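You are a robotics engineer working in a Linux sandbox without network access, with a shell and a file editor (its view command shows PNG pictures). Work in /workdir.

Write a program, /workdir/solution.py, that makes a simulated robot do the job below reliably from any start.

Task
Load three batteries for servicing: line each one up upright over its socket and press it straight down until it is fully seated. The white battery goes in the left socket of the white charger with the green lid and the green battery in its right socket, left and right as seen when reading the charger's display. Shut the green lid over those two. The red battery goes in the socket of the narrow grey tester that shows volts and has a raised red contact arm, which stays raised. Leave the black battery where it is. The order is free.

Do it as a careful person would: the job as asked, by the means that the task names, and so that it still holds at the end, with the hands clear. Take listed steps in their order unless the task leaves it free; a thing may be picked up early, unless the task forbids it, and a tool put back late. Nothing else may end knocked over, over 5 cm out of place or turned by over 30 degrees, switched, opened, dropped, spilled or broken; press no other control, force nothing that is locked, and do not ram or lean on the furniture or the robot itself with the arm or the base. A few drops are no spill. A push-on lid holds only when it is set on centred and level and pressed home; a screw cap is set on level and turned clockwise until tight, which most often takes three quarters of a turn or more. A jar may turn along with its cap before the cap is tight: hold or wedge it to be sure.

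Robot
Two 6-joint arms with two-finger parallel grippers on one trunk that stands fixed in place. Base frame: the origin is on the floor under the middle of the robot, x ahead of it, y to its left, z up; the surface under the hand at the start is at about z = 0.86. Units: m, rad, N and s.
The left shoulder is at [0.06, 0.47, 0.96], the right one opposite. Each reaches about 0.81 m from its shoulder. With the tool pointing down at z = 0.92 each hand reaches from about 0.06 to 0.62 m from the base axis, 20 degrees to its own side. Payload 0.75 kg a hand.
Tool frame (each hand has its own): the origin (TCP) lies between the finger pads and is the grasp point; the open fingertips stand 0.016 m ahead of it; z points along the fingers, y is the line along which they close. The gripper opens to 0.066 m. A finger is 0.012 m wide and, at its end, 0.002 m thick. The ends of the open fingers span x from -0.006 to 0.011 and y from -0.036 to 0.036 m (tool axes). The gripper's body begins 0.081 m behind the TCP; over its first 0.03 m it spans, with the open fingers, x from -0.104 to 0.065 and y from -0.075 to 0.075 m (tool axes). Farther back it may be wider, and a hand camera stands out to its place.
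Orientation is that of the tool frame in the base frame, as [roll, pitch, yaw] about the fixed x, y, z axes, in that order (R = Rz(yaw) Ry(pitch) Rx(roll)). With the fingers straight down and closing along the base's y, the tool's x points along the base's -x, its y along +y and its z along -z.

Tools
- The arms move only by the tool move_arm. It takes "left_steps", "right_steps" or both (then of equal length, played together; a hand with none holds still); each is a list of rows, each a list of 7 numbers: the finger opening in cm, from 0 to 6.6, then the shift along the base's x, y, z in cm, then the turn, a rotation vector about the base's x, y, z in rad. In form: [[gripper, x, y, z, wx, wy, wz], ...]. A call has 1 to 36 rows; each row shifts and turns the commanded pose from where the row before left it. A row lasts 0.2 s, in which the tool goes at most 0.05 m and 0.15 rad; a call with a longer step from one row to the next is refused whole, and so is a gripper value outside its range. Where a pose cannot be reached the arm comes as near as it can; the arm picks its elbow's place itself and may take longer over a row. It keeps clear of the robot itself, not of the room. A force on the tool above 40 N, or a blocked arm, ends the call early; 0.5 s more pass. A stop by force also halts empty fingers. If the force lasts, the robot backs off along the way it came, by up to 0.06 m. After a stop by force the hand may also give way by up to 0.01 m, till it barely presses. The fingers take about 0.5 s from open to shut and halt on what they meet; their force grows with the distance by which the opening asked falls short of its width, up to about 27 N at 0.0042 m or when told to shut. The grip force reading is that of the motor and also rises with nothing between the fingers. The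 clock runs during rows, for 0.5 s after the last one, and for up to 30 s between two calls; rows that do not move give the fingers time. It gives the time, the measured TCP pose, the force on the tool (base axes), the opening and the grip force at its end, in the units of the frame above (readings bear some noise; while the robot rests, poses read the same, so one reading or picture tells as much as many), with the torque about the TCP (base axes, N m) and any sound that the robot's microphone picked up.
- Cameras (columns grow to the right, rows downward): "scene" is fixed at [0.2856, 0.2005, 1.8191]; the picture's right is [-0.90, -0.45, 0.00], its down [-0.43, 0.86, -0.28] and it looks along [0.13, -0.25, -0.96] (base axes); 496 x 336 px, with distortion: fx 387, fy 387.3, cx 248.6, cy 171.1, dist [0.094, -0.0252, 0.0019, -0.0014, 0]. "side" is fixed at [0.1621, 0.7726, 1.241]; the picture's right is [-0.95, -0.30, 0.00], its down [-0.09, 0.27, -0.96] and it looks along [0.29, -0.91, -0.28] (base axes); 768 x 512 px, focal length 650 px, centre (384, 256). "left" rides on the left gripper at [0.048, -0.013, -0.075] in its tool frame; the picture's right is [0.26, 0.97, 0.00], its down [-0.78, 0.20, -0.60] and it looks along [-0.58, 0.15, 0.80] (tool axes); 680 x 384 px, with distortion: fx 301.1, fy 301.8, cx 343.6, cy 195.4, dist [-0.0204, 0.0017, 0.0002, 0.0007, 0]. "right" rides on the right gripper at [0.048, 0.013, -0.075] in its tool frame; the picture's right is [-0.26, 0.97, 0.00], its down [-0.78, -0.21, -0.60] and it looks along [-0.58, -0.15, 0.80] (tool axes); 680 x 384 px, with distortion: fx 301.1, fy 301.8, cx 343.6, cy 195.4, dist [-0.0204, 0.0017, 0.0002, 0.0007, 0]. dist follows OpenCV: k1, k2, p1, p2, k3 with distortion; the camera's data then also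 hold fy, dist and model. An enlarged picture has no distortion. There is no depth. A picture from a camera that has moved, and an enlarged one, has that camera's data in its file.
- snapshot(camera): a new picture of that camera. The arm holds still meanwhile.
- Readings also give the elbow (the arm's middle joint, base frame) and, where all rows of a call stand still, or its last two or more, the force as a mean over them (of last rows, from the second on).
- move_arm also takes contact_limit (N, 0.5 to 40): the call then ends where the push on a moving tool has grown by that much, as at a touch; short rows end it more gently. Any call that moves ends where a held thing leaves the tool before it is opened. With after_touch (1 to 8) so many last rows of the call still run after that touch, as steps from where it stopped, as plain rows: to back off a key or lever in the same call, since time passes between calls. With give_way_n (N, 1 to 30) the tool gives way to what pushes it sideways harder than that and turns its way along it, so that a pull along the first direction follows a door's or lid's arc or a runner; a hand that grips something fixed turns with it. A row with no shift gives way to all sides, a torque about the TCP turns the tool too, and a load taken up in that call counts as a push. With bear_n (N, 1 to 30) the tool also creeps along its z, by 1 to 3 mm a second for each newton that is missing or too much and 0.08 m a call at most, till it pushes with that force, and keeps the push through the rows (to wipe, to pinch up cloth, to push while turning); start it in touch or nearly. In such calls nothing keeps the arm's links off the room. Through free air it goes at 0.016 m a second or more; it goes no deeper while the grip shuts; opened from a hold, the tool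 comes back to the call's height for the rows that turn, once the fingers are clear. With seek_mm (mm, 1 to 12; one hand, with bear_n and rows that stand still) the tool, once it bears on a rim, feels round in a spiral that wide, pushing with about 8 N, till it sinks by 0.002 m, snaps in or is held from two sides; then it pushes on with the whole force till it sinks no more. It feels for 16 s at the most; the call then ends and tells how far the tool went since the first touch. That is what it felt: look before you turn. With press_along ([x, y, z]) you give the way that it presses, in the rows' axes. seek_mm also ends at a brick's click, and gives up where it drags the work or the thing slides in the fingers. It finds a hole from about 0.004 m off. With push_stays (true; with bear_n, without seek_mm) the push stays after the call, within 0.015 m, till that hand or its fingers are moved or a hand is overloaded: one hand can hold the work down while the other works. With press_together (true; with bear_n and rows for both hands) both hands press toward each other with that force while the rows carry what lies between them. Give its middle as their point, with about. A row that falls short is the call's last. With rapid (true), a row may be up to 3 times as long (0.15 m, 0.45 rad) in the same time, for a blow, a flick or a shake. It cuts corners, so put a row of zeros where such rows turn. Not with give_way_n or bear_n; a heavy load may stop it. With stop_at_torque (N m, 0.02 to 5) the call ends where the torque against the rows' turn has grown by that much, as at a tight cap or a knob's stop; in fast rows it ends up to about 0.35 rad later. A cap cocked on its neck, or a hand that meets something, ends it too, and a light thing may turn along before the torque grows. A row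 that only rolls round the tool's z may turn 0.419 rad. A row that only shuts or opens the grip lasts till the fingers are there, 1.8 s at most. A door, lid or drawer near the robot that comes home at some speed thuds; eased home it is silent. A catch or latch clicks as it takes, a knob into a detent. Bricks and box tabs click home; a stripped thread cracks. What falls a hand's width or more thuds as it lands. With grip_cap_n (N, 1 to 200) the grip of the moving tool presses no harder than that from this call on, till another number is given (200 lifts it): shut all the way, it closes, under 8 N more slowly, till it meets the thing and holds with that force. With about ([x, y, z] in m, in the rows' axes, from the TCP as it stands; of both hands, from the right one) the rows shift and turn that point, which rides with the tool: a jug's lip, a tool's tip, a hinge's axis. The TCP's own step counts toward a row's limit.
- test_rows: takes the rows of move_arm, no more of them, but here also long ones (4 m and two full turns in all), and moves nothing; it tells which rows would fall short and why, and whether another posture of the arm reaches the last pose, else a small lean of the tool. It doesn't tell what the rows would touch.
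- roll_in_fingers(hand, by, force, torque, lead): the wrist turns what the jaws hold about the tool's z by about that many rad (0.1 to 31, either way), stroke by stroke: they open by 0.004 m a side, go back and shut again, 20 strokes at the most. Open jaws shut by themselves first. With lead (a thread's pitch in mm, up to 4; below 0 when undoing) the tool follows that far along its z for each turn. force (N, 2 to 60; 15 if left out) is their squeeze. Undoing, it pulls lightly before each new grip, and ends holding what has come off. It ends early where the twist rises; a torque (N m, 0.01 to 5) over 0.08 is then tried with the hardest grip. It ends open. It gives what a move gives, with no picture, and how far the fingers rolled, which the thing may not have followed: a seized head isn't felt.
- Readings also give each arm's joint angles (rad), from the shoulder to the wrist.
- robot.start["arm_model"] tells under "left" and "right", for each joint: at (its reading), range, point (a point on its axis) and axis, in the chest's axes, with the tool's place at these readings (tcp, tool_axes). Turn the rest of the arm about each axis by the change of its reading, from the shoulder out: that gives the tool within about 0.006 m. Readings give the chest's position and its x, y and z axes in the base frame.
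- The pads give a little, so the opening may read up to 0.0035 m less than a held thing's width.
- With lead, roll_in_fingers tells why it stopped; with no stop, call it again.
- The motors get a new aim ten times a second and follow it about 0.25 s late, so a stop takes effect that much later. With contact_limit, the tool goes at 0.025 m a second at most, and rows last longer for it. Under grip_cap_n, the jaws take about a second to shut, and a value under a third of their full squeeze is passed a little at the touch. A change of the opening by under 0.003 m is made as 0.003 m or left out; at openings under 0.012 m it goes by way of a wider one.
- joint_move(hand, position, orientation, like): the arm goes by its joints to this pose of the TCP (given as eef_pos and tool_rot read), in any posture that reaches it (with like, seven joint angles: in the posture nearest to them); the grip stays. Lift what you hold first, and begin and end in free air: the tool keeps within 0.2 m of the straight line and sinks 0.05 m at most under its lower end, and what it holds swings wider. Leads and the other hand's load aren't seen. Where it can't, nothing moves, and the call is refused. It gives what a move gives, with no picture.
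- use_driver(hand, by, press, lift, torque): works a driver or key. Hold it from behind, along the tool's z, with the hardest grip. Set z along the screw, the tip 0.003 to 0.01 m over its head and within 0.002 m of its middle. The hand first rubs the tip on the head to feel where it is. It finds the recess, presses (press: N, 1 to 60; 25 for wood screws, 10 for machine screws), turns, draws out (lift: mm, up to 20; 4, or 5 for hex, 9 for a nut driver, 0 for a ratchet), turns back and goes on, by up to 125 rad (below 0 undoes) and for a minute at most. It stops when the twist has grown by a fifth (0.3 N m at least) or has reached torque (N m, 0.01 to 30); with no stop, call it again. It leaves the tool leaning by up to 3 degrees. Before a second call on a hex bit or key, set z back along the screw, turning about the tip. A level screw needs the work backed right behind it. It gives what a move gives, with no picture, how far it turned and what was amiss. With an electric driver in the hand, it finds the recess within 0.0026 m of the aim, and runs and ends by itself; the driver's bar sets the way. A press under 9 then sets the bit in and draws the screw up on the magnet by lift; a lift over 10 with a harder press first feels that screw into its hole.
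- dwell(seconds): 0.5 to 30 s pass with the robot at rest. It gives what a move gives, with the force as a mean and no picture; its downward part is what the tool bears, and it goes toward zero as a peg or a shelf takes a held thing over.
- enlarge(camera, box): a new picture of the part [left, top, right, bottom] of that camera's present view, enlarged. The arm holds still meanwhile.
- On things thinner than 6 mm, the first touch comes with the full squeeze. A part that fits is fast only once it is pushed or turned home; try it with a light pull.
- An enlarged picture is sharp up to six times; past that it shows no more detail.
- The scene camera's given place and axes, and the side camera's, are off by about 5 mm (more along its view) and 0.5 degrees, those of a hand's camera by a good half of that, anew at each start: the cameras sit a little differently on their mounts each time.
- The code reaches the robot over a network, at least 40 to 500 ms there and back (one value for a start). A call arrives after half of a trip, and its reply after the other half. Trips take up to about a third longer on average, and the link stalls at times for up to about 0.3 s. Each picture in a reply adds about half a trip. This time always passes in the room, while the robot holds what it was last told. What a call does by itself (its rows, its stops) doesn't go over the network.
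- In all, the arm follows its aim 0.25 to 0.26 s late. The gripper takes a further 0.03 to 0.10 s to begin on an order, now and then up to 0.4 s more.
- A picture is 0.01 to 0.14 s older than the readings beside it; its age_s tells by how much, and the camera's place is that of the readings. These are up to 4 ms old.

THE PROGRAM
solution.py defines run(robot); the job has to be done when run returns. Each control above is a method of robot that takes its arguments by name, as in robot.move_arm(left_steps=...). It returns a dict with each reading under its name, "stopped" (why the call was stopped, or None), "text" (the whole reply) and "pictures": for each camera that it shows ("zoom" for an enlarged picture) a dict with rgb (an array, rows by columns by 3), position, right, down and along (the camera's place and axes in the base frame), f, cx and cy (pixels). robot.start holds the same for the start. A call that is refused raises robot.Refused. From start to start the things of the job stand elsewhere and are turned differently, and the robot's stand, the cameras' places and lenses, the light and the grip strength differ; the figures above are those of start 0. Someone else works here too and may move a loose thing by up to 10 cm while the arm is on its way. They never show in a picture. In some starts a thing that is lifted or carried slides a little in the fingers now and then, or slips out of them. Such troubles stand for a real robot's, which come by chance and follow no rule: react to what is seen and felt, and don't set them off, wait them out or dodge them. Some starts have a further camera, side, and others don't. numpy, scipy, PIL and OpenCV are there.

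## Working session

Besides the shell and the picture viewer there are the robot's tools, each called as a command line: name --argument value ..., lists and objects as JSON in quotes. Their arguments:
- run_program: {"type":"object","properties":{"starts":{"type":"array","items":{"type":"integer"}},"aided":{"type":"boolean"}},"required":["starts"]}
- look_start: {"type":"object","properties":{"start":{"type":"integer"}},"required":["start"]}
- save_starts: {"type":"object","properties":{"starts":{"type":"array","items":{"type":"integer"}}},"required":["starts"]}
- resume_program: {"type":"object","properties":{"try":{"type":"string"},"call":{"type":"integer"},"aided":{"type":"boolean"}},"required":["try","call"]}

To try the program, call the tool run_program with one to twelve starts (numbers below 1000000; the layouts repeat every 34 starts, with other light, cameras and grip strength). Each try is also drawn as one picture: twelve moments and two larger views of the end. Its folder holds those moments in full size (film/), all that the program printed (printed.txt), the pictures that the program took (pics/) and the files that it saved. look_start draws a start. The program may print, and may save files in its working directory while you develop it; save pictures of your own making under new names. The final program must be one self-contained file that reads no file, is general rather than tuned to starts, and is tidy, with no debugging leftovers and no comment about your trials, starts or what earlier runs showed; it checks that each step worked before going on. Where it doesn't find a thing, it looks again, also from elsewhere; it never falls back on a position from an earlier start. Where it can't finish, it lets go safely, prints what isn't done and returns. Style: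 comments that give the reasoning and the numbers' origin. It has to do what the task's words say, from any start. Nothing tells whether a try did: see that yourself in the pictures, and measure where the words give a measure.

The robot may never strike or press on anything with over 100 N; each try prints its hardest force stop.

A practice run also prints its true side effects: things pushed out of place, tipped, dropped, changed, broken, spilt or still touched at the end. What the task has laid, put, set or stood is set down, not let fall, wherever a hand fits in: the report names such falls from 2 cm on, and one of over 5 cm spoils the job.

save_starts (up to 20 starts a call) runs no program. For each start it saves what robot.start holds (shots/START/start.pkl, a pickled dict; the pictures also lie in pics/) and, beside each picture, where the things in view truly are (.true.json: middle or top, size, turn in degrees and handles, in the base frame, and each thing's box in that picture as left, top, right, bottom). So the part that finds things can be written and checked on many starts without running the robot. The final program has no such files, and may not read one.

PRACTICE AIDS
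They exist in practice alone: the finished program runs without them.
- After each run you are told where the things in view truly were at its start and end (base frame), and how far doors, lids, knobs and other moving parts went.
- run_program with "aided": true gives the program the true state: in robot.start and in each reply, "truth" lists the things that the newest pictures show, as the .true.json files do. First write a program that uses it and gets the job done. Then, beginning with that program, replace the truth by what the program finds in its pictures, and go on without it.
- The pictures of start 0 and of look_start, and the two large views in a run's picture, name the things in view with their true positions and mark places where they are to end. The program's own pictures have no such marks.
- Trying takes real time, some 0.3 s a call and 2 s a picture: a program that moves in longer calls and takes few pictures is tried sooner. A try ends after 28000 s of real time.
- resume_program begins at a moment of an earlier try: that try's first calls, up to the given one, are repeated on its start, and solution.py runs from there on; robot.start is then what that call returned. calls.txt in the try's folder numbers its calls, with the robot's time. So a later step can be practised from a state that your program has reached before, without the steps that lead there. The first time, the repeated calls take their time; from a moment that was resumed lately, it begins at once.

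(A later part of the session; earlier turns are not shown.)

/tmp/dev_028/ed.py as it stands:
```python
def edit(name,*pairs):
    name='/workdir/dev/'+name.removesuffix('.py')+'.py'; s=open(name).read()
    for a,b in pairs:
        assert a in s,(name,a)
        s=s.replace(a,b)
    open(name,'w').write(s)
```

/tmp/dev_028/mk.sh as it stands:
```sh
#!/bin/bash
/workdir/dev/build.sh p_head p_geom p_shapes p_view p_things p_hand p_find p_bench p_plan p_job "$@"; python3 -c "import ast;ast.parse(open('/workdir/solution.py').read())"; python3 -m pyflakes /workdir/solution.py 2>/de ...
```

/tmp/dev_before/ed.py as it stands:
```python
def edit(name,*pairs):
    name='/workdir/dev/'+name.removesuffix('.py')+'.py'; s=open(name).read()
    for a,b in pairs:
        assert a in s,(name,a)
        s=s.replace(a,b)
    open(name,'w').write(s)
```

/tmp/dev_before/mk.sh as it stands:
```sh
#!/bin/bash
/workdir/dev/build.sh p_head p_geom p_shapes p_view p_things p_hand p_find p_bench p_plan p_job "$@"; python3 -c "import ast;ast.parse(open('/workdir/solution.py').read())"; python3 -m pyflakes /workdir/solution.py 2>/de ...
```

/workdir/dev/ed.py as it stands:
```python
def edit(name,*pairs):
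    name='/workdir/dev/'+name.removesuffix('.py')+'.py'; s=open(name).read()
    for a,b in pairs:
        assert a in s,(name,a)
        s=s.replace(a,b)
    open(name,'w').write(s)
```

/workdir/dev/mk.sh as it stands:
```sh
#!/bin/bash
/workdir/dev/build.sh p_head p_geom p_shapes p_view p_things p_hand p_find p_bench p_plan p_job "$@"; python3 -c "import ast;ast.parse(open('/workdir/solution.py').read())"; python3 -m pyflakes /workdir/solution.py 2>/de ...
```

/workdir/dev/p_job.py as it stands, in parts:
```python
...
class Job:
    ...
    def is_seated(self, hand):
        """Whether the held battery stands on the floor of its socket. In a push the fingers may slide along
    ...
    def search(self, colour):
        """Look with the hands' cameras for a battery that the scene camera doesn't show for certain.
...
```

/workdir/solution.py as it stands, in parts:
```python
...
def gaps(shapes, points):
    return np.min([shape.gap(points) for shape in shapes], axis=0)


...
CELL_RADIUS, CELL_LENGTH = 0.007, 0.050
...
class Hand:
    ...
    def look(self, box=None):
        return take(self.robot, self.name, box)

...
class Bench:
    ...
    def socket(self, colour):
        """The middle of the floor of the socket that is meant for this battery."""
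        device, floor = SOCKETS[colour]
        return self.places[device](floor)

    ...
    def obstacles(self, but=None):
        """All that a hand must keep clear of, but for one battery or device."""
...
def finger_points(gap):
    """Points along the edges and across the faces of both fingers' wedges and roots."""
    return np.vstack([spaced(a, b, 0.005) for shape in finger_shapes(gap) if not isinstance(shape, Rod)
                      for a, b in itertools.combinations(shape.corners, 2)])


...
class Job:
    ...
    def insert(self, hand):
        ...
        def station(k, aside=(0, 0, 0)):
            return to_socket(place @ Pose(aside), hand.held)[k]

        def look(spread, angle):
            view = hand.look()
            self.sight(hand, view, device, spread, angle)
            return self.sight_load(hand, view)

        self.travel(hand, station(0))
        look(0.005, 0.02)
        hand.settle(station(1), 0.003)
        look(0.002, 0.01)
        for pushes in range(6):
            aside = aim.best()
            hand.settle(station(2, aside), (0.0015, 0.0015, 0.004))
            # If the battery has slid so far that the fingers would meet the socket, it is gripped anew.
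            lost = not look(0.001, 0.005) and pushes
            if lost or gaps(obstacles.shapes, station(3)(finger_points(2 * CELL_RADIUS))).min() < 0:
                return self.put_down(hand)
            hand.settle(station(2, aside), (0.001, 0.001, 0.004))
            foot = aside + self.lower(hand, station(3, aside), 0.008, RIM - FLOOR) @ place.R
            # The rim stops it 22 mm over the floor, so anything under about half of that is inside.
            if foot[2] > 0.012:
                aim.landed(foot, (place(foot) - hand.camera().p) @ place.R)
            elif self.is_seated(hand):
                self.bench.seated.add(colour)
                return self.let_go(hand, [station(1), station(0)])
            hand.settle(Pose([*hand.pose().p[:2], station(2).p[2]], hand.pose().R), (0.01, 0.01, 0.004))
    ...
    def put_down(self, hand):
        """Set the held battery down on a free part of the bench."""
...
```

```bash
cd /workdir
python3 - <<'E'
import re,glob
for f in sorted(glob.glob('/workdir/runs/033*/log.txt')):
    print(f.split('/')[3]); last=''
    for l in open(f):
        m=re.search(r'load (\w+) .*? (\S+/\d+) d=.*lean (\[.*?\]) err (.*)',l)
        if m: last=f'{m.group(1)} {m.group(2)} {m.group(3)} err {m.group(4)}'
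        m=re.search(r'lowered to (\S+) (.*)',l)
        if m:
            st=re.findall(r'\((.*?)\)',m.group(2))[:-1]; print('  ',re.sub(' +',' ',last),'->',m.group(1),'F',max(int(s.split('|')[1]) for s in st),'end',st[-1])
        if 'landed' in l: print('      next',l.split('next')[1].strip())
        if 'seated False' in l or 'rest' in l: print('     ',l.strip()[:100])
E
```

```text
033_start13
   white 0.66/249 [ 0.2 -0.2] err [-0. 0.1 0.4] tilt 0 -> 24.6 F 11 end 2.6,-0.7,24.7|9
      next [-2.  0.  0.]
   white 0.64/251 [-1.5 0.1] err [-0.8 -0. -1.1] tilt 2 -> 3.6 F 13 end -0.3,-0.4,3.0|13
   green 0.71/239 [ 0.1 -0.1] err [-0.2 -0.6 0. ] tilt 0 -> 18.8 F 10 end 1.7,-0.1,18.5|10
      next [3.  0.5 0. ]
   green 0.72/237 [0.9 0.4] err [-0.8 -0.2 -0.3] tilt 1 -> -3.2 F 14 end -0.2,-0.4,-3.3|14
   red 0.73/240 [0.1 0.6] err [-0.5 -0.4 -0.1] tilt 1 -> 21.9 F 12 end 0.9,-1.4,21.6|12
      next [ 2.  -0.5  0. ]
   red 0.70/240 [-0.4 -0. ] err [ 0.4 0.3 -1. ] tilt 1 -> 21.7 F 13 end 0.3,-1.6,21.1|13
      next [-0.5  1.5  0. ]
   red 0.73/238 [ 0.1 -0.2] err [-0.2 -0.1 -1.5] tilt 0 -> 23.0 F 10 end -0.2,-0.6,22.0|10
      next [-2. -2.  0.]
   red 0.67/240 [0.2 0. ] err [ 0.5 0.5 -0.7] tilt 0 -> -0.2 F 13 end 1.1,-1.5,-0.5|13
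033_start255584
   green 0.71/256 [ 0.7 -0.3] err [-0.1 -0. 0.6] tilt 1 -> -3.0 F 11 end 0.7,1.2,-3.0|11
   red 0.72/251 [-0.1 0.1] err [-0.3 0.4 -0.5] tilt 0 -> 21.5 F 18 end 0.3,-1.5,20.5|18
      next [-1.  0.  0.]
   red 0.69/263 [-5.3 1.9] err [-0.3 -0.2 -0.4] tilt 5 -> -1.1 F 18 end 1.1,-0.2,-1.5|18
   white 0.59/266 [-0.3 -0.2] err [-0.6 -0.6 1. ] tilt 0 -> 25.6 F 15 end 1.5,1.4,25.3|15
      next [-3.   0.5  0. ]
   white 0.69/262 [ 1. -0.4] err [ 0.1 -1. -1.6] tilt 1 -> 2.8 F 20 end 0.4,-0.1,2.2|20
033_start3
   white 0.62/248 [-0. -0.2] err [-0.7 -0.3 -0.2] tilt 1 -> 25.2 F 11 end 2.1,1.1,24.9|11
      next [-3.5  0.   0. ]
   white 0.64/248 [ 0.3 -0.2] err [-0.9 -0.6 -1.4] tilt 1 -> 3.5 F 13 end 0.2,-0.5,3.1|13
   green 0.67/232 [-0. -0.] err [-0.5 0.2 0.3] tilt 0 -> -2.1 F 12 end 0.4,2.0,-2.8|12
   red 0.78/265 [ 0.3 -0.1] err [-0.6 0.3 -0.5] tilt 1 -> 22.1 F 13 end 1.4,-0.0,21.9|13
      next [-1.5 -0.5  0. ]
   red 0.72/268 [-0.5 -0.3] err [-0.3 0.2 -0.1] tilt 0 -> -0.2 F 19 end 0.1,0.4,-0.8|19
033_start5
   white 0.68/258 [0.1 0.2] err [-0.1 0.3 0. ] tilt 1 -> 24.9 F 12 end 1.2,-0.7,25.1|12
      next [-3.5  0.   0. ]
   white 0.69/258 [-0.6 0.5] err [ 0.1 -0.4 -0.3] tilt 1 -> 3.4 F 16 end 1.4,-0.9,3.3|16
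   green 0.74/228 [-0. 0.3] err [-0.2 0.5 -0.3] tilt 0 -> -2.6 F 14 end 0.3,0.3,-2.9|14
   red 0.74/263 [ 0.1 -0.2] err [-0.6 -0.1 -0.1] tilt 0 -> 22.1 F 12 end 1.7,-0.4,21.8|12
      next [ 1.5 -0.5  0. ]
   red 0.68/262 [ 1.6 -0.4] err [ 0.1 0. -0.4] tilt 2 -> 21.9 F 16 end 2.2,-1.4,21.6|16
      next [-1.5 -1.   0. ]
   red 0.70/263 [-1.2 0.2] err [-0.7 0. -1. ] tilt 1 -> 0.7 F 14 end 1.9,-0.9,0.2|12
033_start8
   white 0.65/254 [0.4 0.2] err [-0. 0.2 1.2] tilt 0 -> 25.2 F 10 end 0.7,1.1,24.4|10
      next [-3.  0.  0.]
   white 0.65/254 [-0.2 -0.5] err [-0.4 -0. -0.2] tilt 1 -> 3.3 F 15 end 0.1,-0.5,3.1|15
   green 0.63/245 [0.1 0.1] err [-0.7 -0.7 0.3] tilt 0 -> -2.7 F 12 end 0.7,0.8,-3.1|12
   red 0.75/264 [-0.1 -0.3] err [-0.6 -0.3 0.2] tilt 0 -> 22.2 F 14 end 1.5,-0.1,22.0|14
      next [ 1. -1.  0.]
   red 0.75/259 [ 1.7 -0.4] err [ 0.6 -0.2 0.4] tilt 2 -> 0.1 F 17 end 0.5,-0.4,-0.4|17
```

```bash
cd /workdir/dev; python3 - <<'E'
from ed import edit
edit('p_job',('''            # If the battery has slid so far that the fingers would meet the socket, it is gripped anew.
            lost = not look(0.001, 0.005) and pushes
            if lost or gaps(obstacles.shapes, station(3)(finger_points(2 * CELL_RADIUS))).min() < 0:
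                return self.put_down(hand)
''','''            seen = look(0.001, 0.005)
            # It is gripped anew if a push has swung it away, or if the fingers would now meet the socket.
            if pushes and not seen or gaps(obstacles.shapes, station(3)(finger_points(2 * CELL_RADIUS))).min() < 0:
                return self.put_down(hand)
'''))
E
cd ..; dev/mk.sh; awk 'length>120' solution.py; grep -n "foot_height\|INJECT\|DBG" solution.py; cp solution.py dev/cand_034.py; md5sum solution.py
```

```text
e7dfaab2545e8994319c1a84f23087cf  solution.py
```

run_program --starts '[874166,663186,518780,311949,372756,60773,806305,399271,882143,402966,582404,247786]' --aided false

```text
start 874166: the program ran to its end; ended at 337 s after 215 calls; force stops 0; side effects: none; picture: runs/034_start874166/film.png
truly, at the start (base frame, m): rechargeable battery middle [0.361, -0.11, 0.885], turned -145.0 degrees; battery charger first well top [0.57, -0.12, 0.882], turned -90.0 degrees; rechargeable battery middle [0.366, -0.223, 0.885], turned 27.0 degrees; battery charger second well top [0.57, -0.18, 0.882], turned -90.0 degrees; battery charger lid middle [0.619, -0.15, 0.97], turned to 100.2 degrees (shut 0.0, open 105.0); alkaline battery middle [0.373, 0.201, 0.885], turned -60.0 degrees; battery tester well top [0.47, 0.02, 0.882], turned -90.0 degrees; battery tester contact lid middle [0.518, 0.02, 0.97], turned to 100.1 degrees (shut 0.0, open 105.0); battery tester test button middle [0.432, -0.008, 0.885], slid to -0.0 (shut 0.0, open 0.003); alkaline battery middle [0.34, -0.17, 0.885], turned 90.0 degrees; battery tester middle [0.45, 0.02, 0.898], turned -90.0 degrees; light bulb middle [0.408, -0.39, 0.917], turned 90.0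 degrees; light bulb middle [0.408, -0.485, 0.917], turned 90.0 degrees; hard drive middle [0.378, 0.335, 0.873], turned -90.0 degrees; drive eraser start button middle [0.653, 0.08, 1.003], slid to -0.0 (shut 0.0, open 0.003); battery charger middle [0.55, -0.15, 0.896], turned -90.0 degrees
truly, at the end (base frame, m): rechargeable battery middle [0.568, -0.122, 0.907], turned -178.0 degrees; battery charger first well top [0.569, -0.12, 0.882], turned -90.0 degrees; rechargeable battery middle [0.57, -0.181, 0.907], turned -30.0 degrees; battery charger second well top [0.57, -0.18, 0.882], turned -90.0 degrees; battery charger lid middle [0.577, -0.15, 0.937], turned to 0.4 degrees (shut 0.0, open 105.0); alkaline battery middle [0.469, 0.022, 0.907], turned -89.0 degrees; battery tester well top [0.47, 0.02, 0.882], turned -90.0 degrees; alkaline battery middle [0.34, -0.17, 0.885], turned 90.0 degrees; hard drive middle [0.378, 0.335, 0.873], turned -90.0 degrees; light bulb middle [0.408, -0.39, 0.917], turned 90.0 degrees
truly, parts that move: battery charger lid turns from 0 (shut) to 105 (open) degrees: 100.2 at the start, 0.4 to 103.7 on the way, 0.4 at the end; battery tester contact lid turns from 0 (shut) to 105 (open) degrees: 100.1 at the start, 100.1 to 100.4 on the way, 100.4 at the end; battery tester test button slides from 0 (shut) to 3 (open) mm: -0 at the start, -0 to -0 on the way, -0 at the end; drive eraser start button slides from 0 (shut) to 3 (open) mm: -0 at the start, -0 to -0 on the way, -0 at the end; drive eraser drawer slides from 0 (shut) to 170 (open) mm: 0 at the start, 0 to 0 on the way, 0 at the end; bulb tester test button slides from 0 (shut) to 3 (open) mm: -0 at the start, -0 to -0 on the way, -0 at the end

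start 663186: the program ran to its end; ended at 420 s after 258 calls; force stops 0; side effects: none; picture: runs/034_start663186/film.png
truly, at the start (base frame, m): rechargeable battery middle [0.407, 0.019, 0.885], turned -35.0 degrees; battery charger first well top [0.57, 0.03, 0.882], turned -90.0 degrees; rechargeable battery middle [0.377, -0.053, 0.885], turned 81.0 degrees; battery charger second well top [0.57, -0.03, 0.882], turned -90.0 degrees; battery charger lid middle [0.619, 0.0, 0.97], turned to 100.2 degrees (shut 0.0, open 105.0); alkaline battery middle [0.378, 0.247, 0.885], turned -85.0 degrees; battery tester well top [0.47, 0.17, 0.882], turned -90.0 degrees; alkaline battery middle [0.34, -0.02, 0.885], turned 90.0 degrees; light bulb middle [0.408, -0.24, 0.917], turned 90.0 degrees; battery tester test button middle [0.432, 0.142, 0.885], slid to -0.0 (shut 0.0, open 0.003); battery tester contact lid middle [0.518, 0.17, 0.97], turned to 100.1 degrees (shut 0.0, open 105.0); battery tester middle [0.45, 0.17, 0.898], turned -90.0 degrees; light bulb middle [0.408, -0.335, 0.917], turned 90.0 degrees; battery charger middle [0.55, 0.0, 0.896], turned -90.0 degrees; bulb stand middle [0.408, -0.335, 0.871], turned -90.0 degrees; drive eraser start button middle [0.653, 0.23, 1.003], slid to -0.0 (shut 0.0, open 0.003)
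truly, at the end (base frame, m): rechargeable battery middle [0.568, 0.03, 0.907], turned -13.0 degrees; battery charger first well top [0.57, 0.03, 0.882], turned -90.0 degrees; rechargeable battery middle [0.569, -0.031, 0.907], turned -57.0 degrees; battery charger second well top [0.57, -0.03, 0.882], turned -90.0 degrees; battery charger lid middle [0.578, 0.0, 0.937], turned to 0.4 degrees (shut 0.0, open 105.0); alkaline battery middle [0.467, 0.172, 0.907], turned -44.0 degrees; battery tester well top [0.469, 0.17, 0.882], turned -90.0 degrees; light bulb middle [0.408, -0.24, 0.917], turned 90.0 degrees; alkaline battery middle [0.34, -0.02, 0.885], turned 90.0 degrees; light bulb middle [0.408, -0.335, 0.917], turned 90.0 degrees; battery tester test button middle [0.431, 0.142, 0.885], slid to -0.0 (shut 0.0, open 0.003); battery tester middle [0.449, 0.17, 0.898], turned -90.0 degrees; battery tester contact lid middle [0.518, 0.17, 0.97], turned to 102.2 degrees (shut 0.0, open 105.0); bulb stand middle [0.408, -0.335, 0.871], turned -90.0 degrees; light bulb middle [0.408, -0.43, 0.917], turned 90.0 degrees
truly, parts that move: battery charger lid turns from 0 (shut) to 105 (open) degrees: 100.2 at the start, 0.4 to 101.6 on the way, 0.4 at the end; battery tester test button slides from 0 (shut) to 3 (open) mm: -0 at the start, -0 to -0 on the way, -0 at the end; battery tester contact lid turns from 0 (shut) to 105 (open) degrees: 100.1 at the start, 100.1 to 102.2 on the way, 102.2 at the end; drive eraser start button slides from 0 (shut) to 3 (open) mm: -0 at the start, -0 to -0 on the way, -0 at the end; drive eraser drawer slides from 0 (shut) to 170 (open) mm: 0 at the start, 0 to 0 on the way, 0 at the end; bulb tester test button slides from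 0 (shut) to 3 (open) mm: -0 at the start, -0 to -0 on the way, -0 at the end

start 518780: the program ran to its end; ended at 399 s after 271 calls; force stops 0; side effects: none; picture: runs/034_start518780/film.png
truly, at the start (base frame, m): rechargeable battery middle [0.452, -0.053, 0.885], turned -154.0 degrees; battery charger first well top [0.57, -0.07, 0.882], turned -90.0 degrees; rechargeable battery middle [0.406, -0.25, 0.885], turned 178.0 degrees; battery charger second well top [0.57, -0.13, 0.882], turned -90.0 degrees; battery charger lid middle [0.619, -0.1, 0.97], turned to 100.2 degrees (shut 0.0, open 105.0); alkaline battery middle [0.379, 0.141, 0.885], turned 17.0 degrees; battery tester well top [0.47, 0.07, 0.882], turned -90.0 degrees; alkaline battery middle [0.34, -0.12, 0.885], turned 90.0 degrees; light bulb middle [0.408, -0.34, 0.917], turned 90.0 degrees; battery tester test button middle [0.432, 0.042, 0.885], slid to -0.0 (shut 0.0, open 0.003); battery tester contact lid middle [0.518, 0.07, 0.97], turned to 100.1 degrees (shut 0.0, open 105.0); battery tester middle [0.45, 0.07, 0.898], turned -90.0 degrees; light bulb middle [0.408, -0.435, 0.917], turned 90.0 degrees; bulb stand middle [0.408, -0.435, 0.871], turned -90.0 degrees; battery charger middle [0.55, -0.1, 0.896], turned -90.0 degrees; drive eraser start button middle [0.653, 0.13, 1.003], slid to -0.0 (shut 0.0, open 0.003)
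truly, at the end (base frame, m): rechargeable battery middle [0.568, -0.072, 0.907], turned -173.0 degrees; rechargeable battery middle [0.568, -0.132, 0.907], turned -135.0 degrees; battery charger second well top [0.57, -0.13, 0.882], turned -90.0 degrees; battery charger lid middle [0.578, -0.1, 0.937], turned to 0.4 degrees (shut 0.0, open 105.0); alkaline battery middle [0.469, 0.072, 0.907], turned 63.0 degrees; battery tester well top [0.47, 0.07, 0.882], turned -90.0 degrees; alkaline battery middle [0.34, -0.12, 0.885], turned 90.0 degrees; light bulb middle [0.408, -0.34, 0.917], turned 90.0 degrees; light bulb middle [0.408, -0.435, 0.917], turned 90.0 degrees; hard drive middle [0.378, 0.385, 0.873], turned -90.0 degrees
truly, parts that move: battery charger lid turns from 0 (shut) to 105 (open) degrees: 100.2 at the start, 0.4 to 100.9 on the way, 0.4 at the end; battery tester test button slides from 0 (shut) to 3 (open) mm: -0 at the start, -0 to -0 on the way, -0 at the end; battery tester contact lid turns from 0 (shut) to 105 (open) degrees: 100.1 at the start, 100.1 to 100.6 on the way, 100.6 at the end; drive eraser start button slides from 0 (shut) to 3 (open) mm: -0 at the start, -0 to -0 on the way, -0 at the end; drive eraser drawer slides from 0 (shut) to 170 (open) mm: 0 at the start, 0 to 0 on the way, 0 at the end; bulb tester test button slides from 0 (shut) to 3 (open) mm: -0 at the start, -0 to -0 on the way, -0 at the end

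start 311949: the program ran to its end; ended at 298 s after 225 calls; force stops 0; side effects: none; picture: runs/034_start311949/film.png
truly, at the start (base frame, m): rechargeable battery middle [0.459, -0.033, 0.885], turned -143.0 degrees; battery charger first well top [0.57, -0.07, 0.882], turned -90.0 degrees; rechargeable battery middle [0.454, -0.218, 0.885], turned 151.0 degrees; battery charger second well top [0.57, -0.13, 0.882], turned -90.0 degrees; battery charger lid middle [0.619, -0.1, 0.97], turned to 100.2 degrees (shut 0.0, open 105.0); alkaline battery middle [0.455, 0.23, 0.885], turned -76.0 degrees; battery tester well top [0.47, 0.07, 0.882], turned -90.0 degrees; alkaline battery middle [0.34, -0.12, 0.885], turned 90.0 degrees; battery tester test button middle [0.432, 0.042, 0.885], slid to -0.0 (shut 0.0, open 0.003); battery tester contact lid middle [0.518, 0.07, 0.97], turned to 100.1 degrees (shut 0.0, open 105.0); battery tester middle [0.45, 0.07, 0.898], turned -90.0 degrees; light bulb middle [0.408, -0.34, 0.917], turned 90.0 degrees; battery charger middle [0.55, -0.1, 0.896], turned -90.0 degrees; light bulb middle [0.408, -0.435, 0.917], turned 90.0 degrees; drive eraser start button middle [0.653, 0.13, 1.003], slid to -0.0 (shut 0.0, open 0.003); hard drive middle [0.378, 0.385, 0.873], turned -90.0 degrees
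truly, at the end (base frame, m): rechargeable battery middle [0.569, -0.07, 0.907], turned -140.0 degrees; battery charger first well top [0.57, -0.07, 0.882], turned -90.0 degrees; rechargeable battery middle [0.571, -0.13, 0.907], turned -177.0 degrees; battery charger second well top [0.57, -0.13, 0.882], turned -90.0 degrees; battery charger lid middle [0.578, -0.1, 0.937], turned to 0.4 degrees (shut 0.0, open 105.0); alkaline battery middle [0.471, 0.07, 0.907], turned -59.0 degrees; battery tester well top [0.47, 0.07, 0.882], turned -90.0 degrees; alkaline battery middle [0.34, -0.12, 0.885], turned 90.0 degrees; light bulb middle [0.408, -0.34, 0.917], turned 90.0 degrees; light bulb middle [0.408, -0.435, 0.917], turned 90.0 degrees; hard drive middle [0.378, 0.385, 0.873], turned -90.0 degrees; battery tester test button middle [0.432, 0.042, 0.885], slid to -0.0 (shut 0.0, open 0.003)
truly, parts that move: battery charger lid turns from 0 (shut) to 105 (open) degrees: 100.2 at the start, 0.4 to 100.6 on the way, 0.4 at the end; battery tester test button slides from 0 (shut) to 3 (open) mm: -0 at the start, -0 to -0 on the way, -0 at the end; battery tester contact lid turns from 0 (shut) to 105 (open) degrees: 100.1 at the start, 100.1 to 100.3 on the way, 100.3 at the end; drive eraser start button slides from 0 (shut) to 3 (open) mm: -0 at the start, -0 to -0 on the way, -0 at the end; drive eraser drawer slides from 0 (shut) to 170 (open) mm: 0 at the start, 0 to 0 on the way, 0 at the end; bulb tester test button slides from 0 (shut) to 3 (open) mm: -0 at the start, -0 to -0 on the way, -0 at the end

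start 372756: the program ran to its end; ended at 340 s after 229 calls; force stops 0; side effects: none; picture: runs/034_start372756/film.png
truly, at the start (base frame, m): rechargeable battery middle [0.465, -0.004, 0.885], turned -108.0 degrees; battery charger first well top [0.57, -0.07, 0.882], turned -90.0 degrees; rechargeable battery middle [0.364, -0.15, 0.885], turned -170.0 degrees; battery charger second well top [0.57, -0.13, 0.882], turned -90.0 degrees; battery charger lid middle [0.619, -0.1, 0.97], turned to 100.2 degrees (shut 0.0, open 105.0); alkaline battery middle [0.471, 0.184, 0.885], turned -53.0 degrees; battery tester well top [0.47, 0.07, 0.882], turned -90.0 degrees; alkaline battery middle [0.34, -0.12, 0.885], turned 90.0 degrees; battery tester contact lid middle [0.518, 0.07, 0.97], turned to 100.1 degrees (shut 0.0, open 105.0); battery tester test button middle [0.432, 0.042, 0.885], slid to -0.0 (shut 0.0, open 0.003); battery tester middle [0.45, 0.07, 0.898], turned -90.0 degrees; light bulb middle [0.408, -0.34, 0.917], turned 90.0 degrees; battery charger middle [0.55, -0.1, 0.896], turned -90.0 degrees; hard drive middle [0.378, 0.385, 0.873], turned -90.0 degrees; light bulb middle [0.408, -0.435, 0.917], turned 90.0 degrees; drive eraser start button middle [0.653, 0.13, 1.003], slid to -0.0 (shut 0.0, open 0.003)
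truly, at the end (base frame, m): rechargeable battery middle [0.57, -0.07, 0.907], turned -171.0 degrees; rechargeable battery middle [0.568, -0.132, 0.907], turned 70.0 degrees; battery charger second well top [0.57, -0.13, 0.882], turned -90.0 degrees; battery charger lid middle [0.578, -0.1, 0.937], turned to 0.4 degrees (shut 0.0, open 105.0); alkaline battery middle [0.468, 0.072, 0.907], turned -46.0 degrees; battery tester well top [0.47, 0.07, 0.882], turned -90.0 degrees; alkaline battery middle [0.34, -0.12, 0.885], turned 90.0 degrees; light bulb middle [0.408, -0.34, 0.917], turned 90.0 degrees; hard drive middle [0.378, 0.385, 0.873], turned -90.0 degrees; light bulb middle [0.408, -0.435, 0.917], turned 90.0 degrees; battery tester test button middle [0.432, 0.042, 0.885], slid to -0.0 (shut 0.0, open 0.003)
truly, parts that move: battery charger lid turns from 0 (shut) to 105 (open) degrees: 100.2 at the start, 0.4 to 100.7 on the way, 0.4 at the end; battery tester contact lid turns from 0 (shut) to 105 (open) degrees: 100.1 at the start, 100.1 to 100.3 on the way, 100.3 at the end; battery tester test button slides from 0 (shut) to 3 (open) mm: -0 at the start, -0 to -0 on the way, -0 at the end; drive eraser start button slides from 0 (shut) to 3 (open) mm: -0 at the start, -0 to -0 on the way, -0 at the end; drive eraser drawer slides from 0 (shut) to 170 (open) mm: 0 at the start, 0 to 0 on the way, 0 at the end; bulb tester test button slides from 0 (shut) to 3 (open) mm: -0 at the start, -0 to -0 on the way, -0 at the end

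start 60773: the program ran to its end; ended at 411 s after 268 calls; force stops 0; side effects: none; picture: runs/034_start60773/film.png
truly, at the start (base frame, m): rechargeable battery middle [0.364, -0.08, 0.885], turned -48.0 degrees; battery charger first well top [0.57, -0.12, 0.882], turned -90.0 degrees; rechargeable battery middle [0.438, -0.223, 0.885], turned 25.0 degrees; battery charger second well top [0.57, -0.18, 0.882], turned -90.0 degrees; battery charger lid middle [0.619, -0.15, 0.97], turned to 100.2 degrees (shut 0.0, open 105.0); alkaline battery middle [0.483, 0.226, 0.885], turned -10.0 degrees; battery tester well top [0.47, 0.02, 0.882], turned -90.0 degrees; alkaline battery middle [0.34, -0.17, 0.885], turned 90.0 degrees; battery tester contact lid middle [0.518, 0.02, 0.97], turned to 100.1 degrees (shut 0.0, open 105.0); battery tester test button middle [0.432, -0.008, 0.885], slid to -0.0 (shut 0.0, open 0.003); battery tester middle [0.45, 0.02, 0.898], turned -90.0 degrees; light bulb middle [0.408, -0.39, 0.917], turned 90.0 degrees; battery charger middle [0.55, -0.15, 0.896], turned -90.0 degrees; hard drive middle [0.378, 0.335, 0.873], turned -90.0 degrees; light bulb middle [0.408, -0.485, 0.917], turned 90.0 degrees; drive eraser start button middle [0.653, 0.08, 1.003], slid to -0.0 (shut 0.0, open 0.003)
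truly, at the end (base frame, m): rechargeable battery middle [0.569, -0.122, 0.907], turned -72.0 degrees; battery charger first well top [0.57, -0.12, 0.882], turned -90.0 degrees; rechargeable battery middle [0.568, -0.181, 0.907], turned 10.0 degrees; battery charger second well top [0.57, -0.18, 0.882], turned -90.0 degrees; battery charger lid middle [0.578, -0.15, 0.937], turned to 0.4 degrees (shut 0.0, open 105.0); alkaline battery middle [0.468, 0.021, 0.907], turned -91.0 degrees; battery tester well top [0.47, 0.02, 0.882], turned -90.0 degrees; alkaline battery middle [0.34, -0.17, 0.885], turned 90.0 degrees; hard drive middle [0.378, 0.335, 0.873], turned -90.0 degrees; light bulb middle [0.408, -0.39, 0.917], turned 90.0 degrees; battery tester test button middle [0.432, -0.008, 0.885], slid to -0.0 (shut 0.0, open 0.003)
truly, parts that move: battery charger lid turns from 0 (shut) to 105 (open) degrees: 100.2 at the start, 0.4 to 101.4 on the way, 0.4 at the end; battery tester contact lid turns from 0 (shut) to 105 (open) degrees: 100.1 at the start, 100.1 to 100.3 on the way, 100.3 at the end; battery tester test button slides from 0 (shut) to 3 (open) mm: -0 at the start, -0 to -0 on the way, -0 at the end; drive eraser start button slides from 0 (shut) to 3 (open) mm: -0 at the start, -0 to -0 on the way, -0 at the end; drive eraser drawer slides from 0 (shut) to 170 (open) mm: 0 at the start, 0 to 0 on the way, 0 at the end; bulb tester test button slides from 0 (shut) to 3 (open) mm: -0 at the start, -0 to -0 on the way, -0 at the end
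Setback: what was taken for the green battery is of another colour.

start 806305: the program ran to its end; ended at 307 s after 226 calls; force stops 0; side effects: none; picture: runs/034_start806305/film.png
truly, at the start (base frame, m): rechargeable battery middle [0.415, -0.077, 0.885], turned 100.0 degrees; battery charger first well top [0.57, -0.07, 0.882], turned -90.0 degrees; rechargeable battery middle [0.473, -0.28, 0.885], turned 11.0 degrees; battery charger second well top [0.57, -0.13, 0.882], turned -90.0 degrees; battery charger lid middle [0.619, -0.1, 0.97], turned to 100.2 degrees (shut 0.0, open 105.0); alkaline battery middle [0.356, 0.127, 0.885], turned 102.0 degrees; battery tester well top [0.47, 0.07, 0.882], turned -90.0 degrees; battery tester test button middle [0.432, 0.042, 0.885], slid to -0.0 (shut 0.0, open 0.003); battery tester contact lid middle [0.518, 0.07, 0.97], turned to 100.1 degrees (shut 0.0, open 105.0); light bulb middle [0.408, -0.34, 0.917], turned 90.0 degrees; alkaline battery middle [0.34, -0.12, 0.885], turned 90.0 degrees; battery tester middle [0.45, 0.07, 0.898], turned -90.0 degrees; light bulb middle [0.408, -0.435, 0.917], turned 90.0 degrees; bulb stand middle [0.408, -0.435, 0.871], turned -90.0 degrees; battery charger middle [0.55, -0.1, 0.896], turned -90.0 degrees; drive eraser start button middle [0.653, 0.13, 1.003], slid to -0.0 (shut 0.0, open 0.003)
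truly, at the end (base frame, m): rechargeable battery middle [0.567, -0.07, 0.907], turned 76.0 degrees; battery charger first well top [0.569, -0.07, 0.882], turned -89.0 degrees; rechargeable battery middle [0.568, -0.13, 0.907], turned 90.0 degrees; battery charger second well top [0.57, -0.13, 0.882], turned -89.0 degrees; battery charger lid middle [0.577, -0.1, 0.937], turned to 0.4 degrees (shut 0.0, open 105.0); alkaline battery middle [0.467, 0.072, 0.907], turned 127.0 degrees; battery tester well top [0.47, 0.071, 0.882], turned -90.0 degrees; alkaline battery middle [0.34, -0.12, 0.885], turned 90.0 degrees; light bulb middle [0.408, -0.34, 0.917], turned 90.0 degrees; hard drive middle [0.378, 0.385, 0.873], turned -90.0 degrees; light bulb middle [0.408, -0.435, 0.917], turned 90.0 degrees; battery tester test button middle [0.432, 0.042, 0.885], slid to -0.0 (shut 0.0, open 0.003)
truly, parts that move: battery charger lid turns from 0 (shut) to 105 (open) degrees: 100.2 at the start, 0.4 to 105 on the way, 0.4 at the end; battery tester test button slides from 0 (shut) to 3 (open) mm: -0 at the start, -0 to -0 on the way, -0 at the end; battery tester contact lid turns from 0 (shut) to 105 (open) degrees: 100.1 at the start, 100.1 to 103.2 on the way, 103.2 at the end; drive eraser start button slides from 0 (shut) to 3 (open) mm: -0 at the start, -0 to -0 on the way, -0 at the end; bulb tester test button slides from 0 (shut) to 3 (open) mm: -0 at the start, -0 to -0 on the way, -0 at the end; drive eraser drawer slides from 0 (shut) to 170 (open) mm: 0 at the start, 0 to 0 on the way, 0 at the end

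start 399271: the program ran to its end; ended at 332 s after 227 calls; force stops 0; side effects: none; picture: runs/034_start399271/film.png
truly, at the start (base frame, m): rechargeable battery middle [0.365, 0.02, 0.885], turned 99.0 degrees; battery charger first well top [0.57, -0.02, 0.882], turned -90.0 degrees; rechargeable battery middle [0.454, -0.111, 0.885], turned -179.0 degrees; battery charger second well top [0.57, -0.08, 0.882], turned -90.0 degrees; battery charger lid middle [0.619, -0.05, 0.97], turned to 100.2 degrees (shut 0.0, open 105.0); alkaline battery middle [0.375, 0.332, 0.885], turned 77.0 degrees; battery tester well top [0.47, 0.12, 0.882], turned -90.0 degrees; alkaline battery middle [0.34, -0.07, 0.885], turned 90.0 degrees; battery tester contact lid middle [0.518, 0.12, 0.97], turned to 100.1 degrees (shut 0.0, open 105.0); battery tester test button middle [0.432, 0.092, 0.885], slid to -0.0 (shut 0.0, open 0.003); battery tester middle [0.45, 0.12, 0.898], turned -90.0 degrees; light bulb middle [0.408, -0.29, 0.917], turned 90.0 degrees; drive eraser start button middle [0.653, 0.18, 1.003], slid to -0.0 (shut 0.0, open 0.003); light bulb middle [0.408, -0.385, 0.917], turned 90.0 degrees; hard drive middle [0.378, 0.435, 0.873], turned -90.0 degrees; battery charger middle [0.55, -0.05, 0.896], turned -90.0 degrees
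truly, at the end (base frame, m): rechargeable battery middle [0.568, -0.022, 0.907], turned 82.0 degrees; rechargeable battery middle [0.568, -0.082, 0.907], turned 165.0 degrees; battery charger second well top [0.57, -0.08, 0.882], turned -90.0 degrees; battery charger lid middle [0.578, -0.05, 0.937], turned to 0.4 degrees (shut 0.0, open 105.0); alkaline battery middle [0.47, 0.119, 0.907], turned 11.0 degrees; battery tester well top [0.47, 0.12, 0.882], turned -90.0 degrees; alkaline battery middle [0.34, -0.07, 0.885], turned 90.0 degrees; light bulb middle [0.408, -0.29, 0.917], turned 90.0 degrees; light bulb middle [0.408, -0.385, 0.917], turned 90.0 degrees; battery tester test button middle [0.432, 0.092, 0.885], slid to -0.0 (shut 0.0, open 0.003); battery tester middle [0.45, 0.12, 0.898], turned -90.0 degrees; hard drive middle [0.378, 0.435, 0.873], turned -90.0 degrees; bulb stand middle [0.408, -0.385, 0.871], turned -90.0 degrees
truly, parts that move: battery charger lid turns from 0 (shut) to 105 (open) degrees: 100.2 at the start, 0.4 to 100.9 on the way, 0.4 at the end; battery tester contact lid turns from 0 (shut) to 105 (open) degrees: 100.1 at the start, 100.1 to 100.3 on the way, 100.3 at the end; battery tester test button slides from 0 (shut) to 3 (open) mm: -0 at the start, -0 to -0 on the way, -0 at the end; drive eraser start button slides from 0 (shut) to 3 (open) mm: -0 at the start, -0 to -0 on the way, -0 at the end; bulb tester test button slides from 0 (shut) to 3 (open) mm: -0 at the start, -0 to -0 on the way, -0 at the end; drive eraser drawer slides from 0 (shut) to 170 (open) mm: 0 at the start, 0 to 0 on the way, 0 at the end

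start 882143: the program ran to its end; ended at 309 s after 225 calls; force stops 0; side effects: none; picture: runs/034_start882143/film.png
truly, at the start (base frame, m): rechargeable battery middle [0.508, -0.131, 0.885], turned 180.0 degrees; battery charger first well top [0.62, -0.12, 0.882], turned -90.0 degrees; rechargeable battery middle [0.462, -0.296, 0.885], turned 89.0 degrees; battery charger second well top [0.62, -0.18, 0.882], turned -90.0 degrees; battery charger lid middle [0.669, -0.15, 0.97], turned to 100.2 degrees (shut 0.0, open 105.0); alkaline battery middle [0.495, 0.176, 0.885], turned 14.0 degrees; battery tester well top [0.52, 0.02, 0.882], turned -90.0 degrees; alkaline battery middle [0.39, -0.17, 0.885], turned 90.0 degrees; battery tester test button middle [0.482, -0.008, 0.885], slid to -0.0 (shut 0.0, open 0.003); light bulb middle [0.458, -0.39, 0.917], turned 90.0 degrees; battery tester contact lid middle [0.568, 0.02, 0.97], turned to 100.1 degrees (shut 0.0, open 105.0); battery tester middle [0.5, 0.02, 0.898], turned -90.0 degrees; light bulb middle [0.458, -0.485, 0.917], turned 90.0 degrees; battery charger middle [0.6, -0.15, 0.896], turned -90.0 degrees; hard drive middle [0.428, 0.335, 0.873], turned -90.0 degrees; bulb stand middle [0.458, -0.485, 0.871], turned -90.0 degrees
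truly, at the end (base frame, m): rechargeable battery middle [0.62, -0.121, 0.907], turned -179.0 degrees; battery charger first well top [0.619, -0.121, 0.882], turned -89.0 degrees; rechargeable battery middle [0.619, -0.182, 0.907], turned 149.0 degrees; battery charger second well top [0.62, -0.181, 0.882], turned -89.0 degrees; battery charger lid middle [0.627, -0.151, 0.937], turned to 0.4 degrees (shut 0.0, open 105.0); alkaline battery middle [0.519, 0.021, 0.907], turned 11.0 degrees; battery tester well top [0.52, 0.02, 0.882], turned -90.0 degrees; alkaline battery middle [0.39, -0.17, 0.885], turned 90.0 degrees
truly, parts that move: battery charger lid turns from 0 (shut) to 105 (open) degrees: 100.2 at the start, 0.4 to 100.6 on the way, 0.4 at the end; battery tester test button slides from 0 (shut) to 3 (open) mm: -0 at the start, -0 to -0 on the way, -0 at the end; battery tester contact lid turns from 0 (shut) to 105 (open) degrees: 100.1 at the start, 100.1 to 100.3 on the way, 100.3 at the end; drive eraser start button slides from 0 (shut) to 3 (open) mm: -0 at the start, -0 to -0 on the way, -0 at the end; drive eraser drawer slides from 0 (shut) to 170 (open) mm: 0 at the start, 0 to 0 on the way, 0 at the end; bulb tester test button slides from 0 (shut) to 3 (open) mm: -0 at the start, -0 to -0 on the way, -0 at the end

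start 402966: the program ran to its end; ended at 338 s after 227 calls; force stops 0; side effects: none; picture: runs/034_start402966/film.png
truly, at the start (base frame, m): rechargeable battery middle [0.392, -0.065, 0.885], turned 52.0 degrees; battery charger first well top [0.57, -0.07, 0.882], turned -90.0 degrees; rechargeable battery middle [0.479, -0.216, 0.885], turned -8.0 degrees; battery charger second well top [0.57, -0.13, 0.882], turned -90.0 degrees; battery charger lid middle [0.619, -0.1, 0.97], turned to 100.2 degrees (shut 0.0, open 105.0); alkaline battery middle [0.451, 0.197, 0.885], turned 64.0 degrees; battery tester well top [0.47, 0.07, 0.882], turned -90.0 degrees; alkaline battery middle [0.34, -0.12, 0.885], turned 90.0 degrees; battery tester test button middle [0.432, 0.042, 0.885], slid to -0.0 (shut 0.0, open 0.003); battery tester contact lid middle [0.518, 0.07, 0.97], turned to 100.1 degrees (shut 0.0, open 105.0); battery tester middle [0.45, 0.07, 0.898], turned -90.0 degrees; light bulb middle [0.408, -0.34, 0.917], turned 90.0 degrees; battery charger middle [0.55, -0.1, 0.896], turned -90.0 degrees; hard drive middle [0.378, 0.385, 0.873], turned -90.0 degrees; light bulb middle [0.408, -0.435, 0.917], turned 90.0 degrees; drive eraser start button middle [0.653, 0.13, 1.003], slid to -0.0 (shut 0.0, open 0.003)
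truly, at the end (base frame, m): rechargeable battery middle [0.568, -0.072, 0.907], turned 29.0 degrees; battery charger first well top [0.57, -0.07, 0.882], turned -90.0 degrees; rechargeable battery middle [0.568, -0.131, 0.907], turned 9.0 degrees; battery charger second well top [0.57, -0.13, 0.882], turned -90.0 degrees; battery charger lid middle [0.577, -0.1, 0.937], turned to 0.4 degrees (shut 0.0, open 105.0); alkaline battery middle [0.469, 0.072, 0.907], turned 85.0 degrees; battery tester well top [0.47, 0.07, 0.882], turned -90.0 degrees; alkaline battery middle [0.34, -0.12, 0.885], turned 90.0 degrees; light bulb middle [0.408, -0.34, 0.917], turned 90.0 degrees; light bulb middle [0.408, -0.435, 0.917], turned 90.0 degrees; hard drive middle [0.378, 0.385, 0.873], turned -90.0 degrees; battery tester test button middle [0.432, 0.042, 0.885], slid to -0.0 (shut 0.0, open 0.003)
truly, parts that move: battery charger lid turns from 0 (shut) to 105 (open) degrees: 100.2 at the start, 0.4 to 102.4 on the way, 0.4 at the end; battery tester test button slides from 0 (shut) to 3 (open) mm: -0 at the start, -0 to -0 on the way, -0 at the end; battery tester contact lid turns from 0 (shut) to 105 (open) degrees: 100.1 at the start, 100.1 to 100.3 on the way, 100.3 at the end; drive eraser start button slides from 0 (shut) to 3 (open) mm: -0 at the start, -0 to -0 on the way, -0 at the end; drive eraser drawer slides from 0 (shut) to 170 (open) mm: 0 at the start, 0 to 0 on the way, 0 at the end; bulb tester test button slides from 0 (shut) to 3 (open) mm: -0 at the start, -0 to -0 on the way, -0 at the end

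start 582404: the program ran to its end; ended at 421 s after 256 calls; force stops 0; side effects: none; picture: runs/034_start582404/film.png
truly, at the start (base frame, m): rechargeable battery middle [0.423, 0.046, 0.885], turned 43.0 degrees; battery charger first well top [0.57, -0.02, 0.882], turned -90.0 degrees; rechargeable battery middle [0.498, -0.182, 0.885], turned -110.0 degrees; battery charger second well top [0.57, -0.08, 0.882], turned -90.0 degrees; battery charger lid middle [0.619, -0.05, 0.97], turned to 100.2 degrees (shut 0.0, open 105.0); alkaline battery middle [0.464, 0.294, 0.885], turned -117.0 degrees; battery tester well top [0.47, 0.12, 0.882], turned -90.0 degrees; alkaline battery middle [0.34, -0.07, 0.885], turned 90.0 degrees; light bulb middle [0.408, -0.29, 0.917], turned 90.0 degrees; battery tester contact lid middle [0.518, 0.12, 0.97], turned to 100.1 degrees (shut 0.0, open 105.0); battery tester test button middle [0.432, 0.092, 0.885], slid to -0.0 (shut 0.0, open 0.003); battery tester middle [0.45, 0.12, 0.898], turned -90.0 degrees; battery charger middle [0.55, -0.05, 0.896], turned -90.0 degrees; light bulb middle [0.408, -0.385, 0.917], turned 90.0 degrees; bulb stand middle [0.408, -0.385, 0.871], turned -90.0 degrees; drive eraser start button middle [0.653, 0.18, 1.003], slid to -0.0 (shut 0.0, open 0.003)
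truly, at the end (base frame, m): rechargeable battery middle [0.568, -0.022, 0.907], turned -24.0 degrees; battery charger first well top [0.57, -0.021, 0.882], turned -90.0 degrees; rechargeable battery middle [0.567, -0.083, 0.907], turned -66.0 degrees; battery charger second well top [0.569, -0.081, 0.882], turned -90.0 degrees; battery charger lid middle [0.577, -0.051, 0.937], turned to 0.4 degrees (shut 0.0, open 105.0); alkaline battery middle [0.47, 0.119, 0.907], turned -120.0 degrees; battery tester well top [0.47, 0.12, 0.882], turned -90.0 degrees; alkaline battery middle [0.34, -0.07, 0.885], turned 90.0 degrees; light bulb middle [0.408, -0.29, 0.917], turned 90.0 degrees; light bulb middle [0.408, -0.385, 0.917], turned 90.0 degrees; battery tester test button middle [0.432, 0.092, 0.885], slid to -0.0 (shut 0.0, open 0.003); battery tester middle [0.45, 0.12, 0.898], turned -90.0 degrees; battery tester contact lid middle [0.518, 0.12, 0.97], turned to 100.3 degrees (shut 0.0, open 105.0); bulb stand middle [0.408, -0.385, 0.871], turned -90.0 degrees; hard drive middle [0.378, 0.435, 0.873], turned -90.0 degrees
truly, parts that move: battery charger lid turns from 0 (shut) to 105 (open) degrees: 100.2 at the start, 0.4 to 105 on the way, 0.4 at the end; battery tester contact lid turns from 0 (shut) to 105 (open) degrees: 100.1 at the start, 100.1 to 100.3 on the way, 100.3 at the end; battery tester test button slides from 0 (shut) to 3 (open) mm: -0 at the start, -0 to -0 on the way, -0 at the end; drive eraser start button slides from 0 (shut) to 3 (open) mm: -0 at the start, -0 to -0 on the way, -0 at the end; drive eraser drawer slides from 0 (shut) to 170 (open) mm: 0 at the start, 0 to 0 on the way, 0 at the end; bulb tester test button slides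 from 0 (shut) to 3 (open) mm: -0 at the start, -0 to -0 on the way, -0 at the end

start 247786: the program ran to its end; ended at 562 s after 384 calls; force stops 5, the hardest at 40 N; side effects: charger was pushed out of place; picture: runs/034_start247786/film.png
truly, at the start (base frame, m): rechargeable battery middle [0.47, -0.037, 0.885], turned -31.0 degrees; battery charger first well top [0.62, -0.07, 0.882], turned -90.0 degrees; rechargeable battery middle [0.485, -0.164, 0.885], turned -31.0 degrees; battery charger second well top [0.62, -0.13, 0.882], turned -90.0 degrees; battery charger lid middle [0.669, -0.1, 0.97], turned to 100.2 degrees (shut 0.0, open 105.0); alkaline battery middle [0.432, 0.291, 0.885], turned -109.0 degrees; battery tester well top [0.52, 0.07, 0.882], turned -90.0 degrees; alkaline battery middle [0.39, -0.12, 0.885], turned 90.0 degrees; light bulb middle [0.458, -0.34, 0.917], turned 90.0 degrees; battery tester test button middle [0.482, 0.042, 0.885], slid to -0.0 (shut 0.0, open 0.003); battery tester contact lid middle [0.568, 0.07, 0.97], turned to 100.1 degrees (shut 0.0, open 105.0); battery tester middle [0.5, 0.07, 0.898], turned -90.0 degrees; light bulb middle [0.458, -0.435, 0.917], turned 90.0 degrees; bulb stand middle [0.458, -0.435, 0.871], turned -90.0 degrees; battery charger middle [0.6, -0.1, 0.896], turned -90.0 degrees; hard drive middle [0.428, 0.385, 0.873], turned -90.0 degrees
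truly, at the end (base frame, m): rechargeable battery middle [0.581, -0.115, 0.907], turned -39.0 degrees; battery charger first well top [0.583, -0.113, 0.882], turned -85.0 degrees; rechargeable battery middle [0.586, -0.174, 0.907], turned -25.0 degrees; battery charger second well top [0.588, -0.173, 0.882], turned -85.0 degrees; battery charger lid middle [0.593, -0.142, 0.937], turned to 0.4 degrees (shut 0.0, open 105.0); alkaline battery middle [0.517, 0.072, 0.907], turned -167.0 degrees; battery tester well top [0.519, 0.07, 0.882], turned -90.0 degrees; alkaline battery middle [0.39, -0.12, 0.885], turned 90.0 degrees; light bulb middle [0.458, -0.34, 0.917], turned 90.0 degrees
truly, parts that move: battery charger lid turns from 0 (shut) to 105 (open) degrees: 100.2 at the start, 0.4 to 105 on the way, 0.4 at the end; battery tester test button slides from 0 (shut) to 3 (open) mm: -0 at the start, -0 to -0 on the way, -0 at the end; battery tester contact lid turns from 0 (shut) to 105 (open) degrees: 100.1 at the start, 100.1 to 105 on the way, 105 at the end; bulb tester test button slides from 0 (shut) to 3 (open) mm: -0 at the start, -0 to -0 on the way, -0 at the end; drive eraser start button slides from 0 (shut) to 3 (open) mm: -0 at the start, -0 to -0 on the way, -0 at the end; drive eraser drawer slides from 0 (shut) to 170 (open) mm: 0 at the start, 0 to 0 on the way, 0 at the end
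Setback: the right arm was stopped: stopped in row 2 (right hand): the force on the tool passed its limit at 40 N (the readings are from after the stop); the commanded pose is now the measured one.
Setback: the right arm was stopped: stopped in row 4 (right hand): the force on the tool passed its limit at 40 N (the readings are from after the stop); the commanded pose is now the measured one.
Setback: the right arm was stopped: stopped in row 2 (right hand): the force on the tool passed its limit at 40 N (the readings are from after the stop); the commanded pose is now the measured one.
Setback: the right arm was stopped: stopped in row 3 (right hand): the force on the tool passed its limit at 40 N (the readings are from after the stop); the commanded pose is now the measured one.
Setback: the right arm was stopped: stopped in row 3 (right hand): the force on the tool passed its limit at 40 N (the readings are from after the stop); the commanded pose is now the measured one.
```

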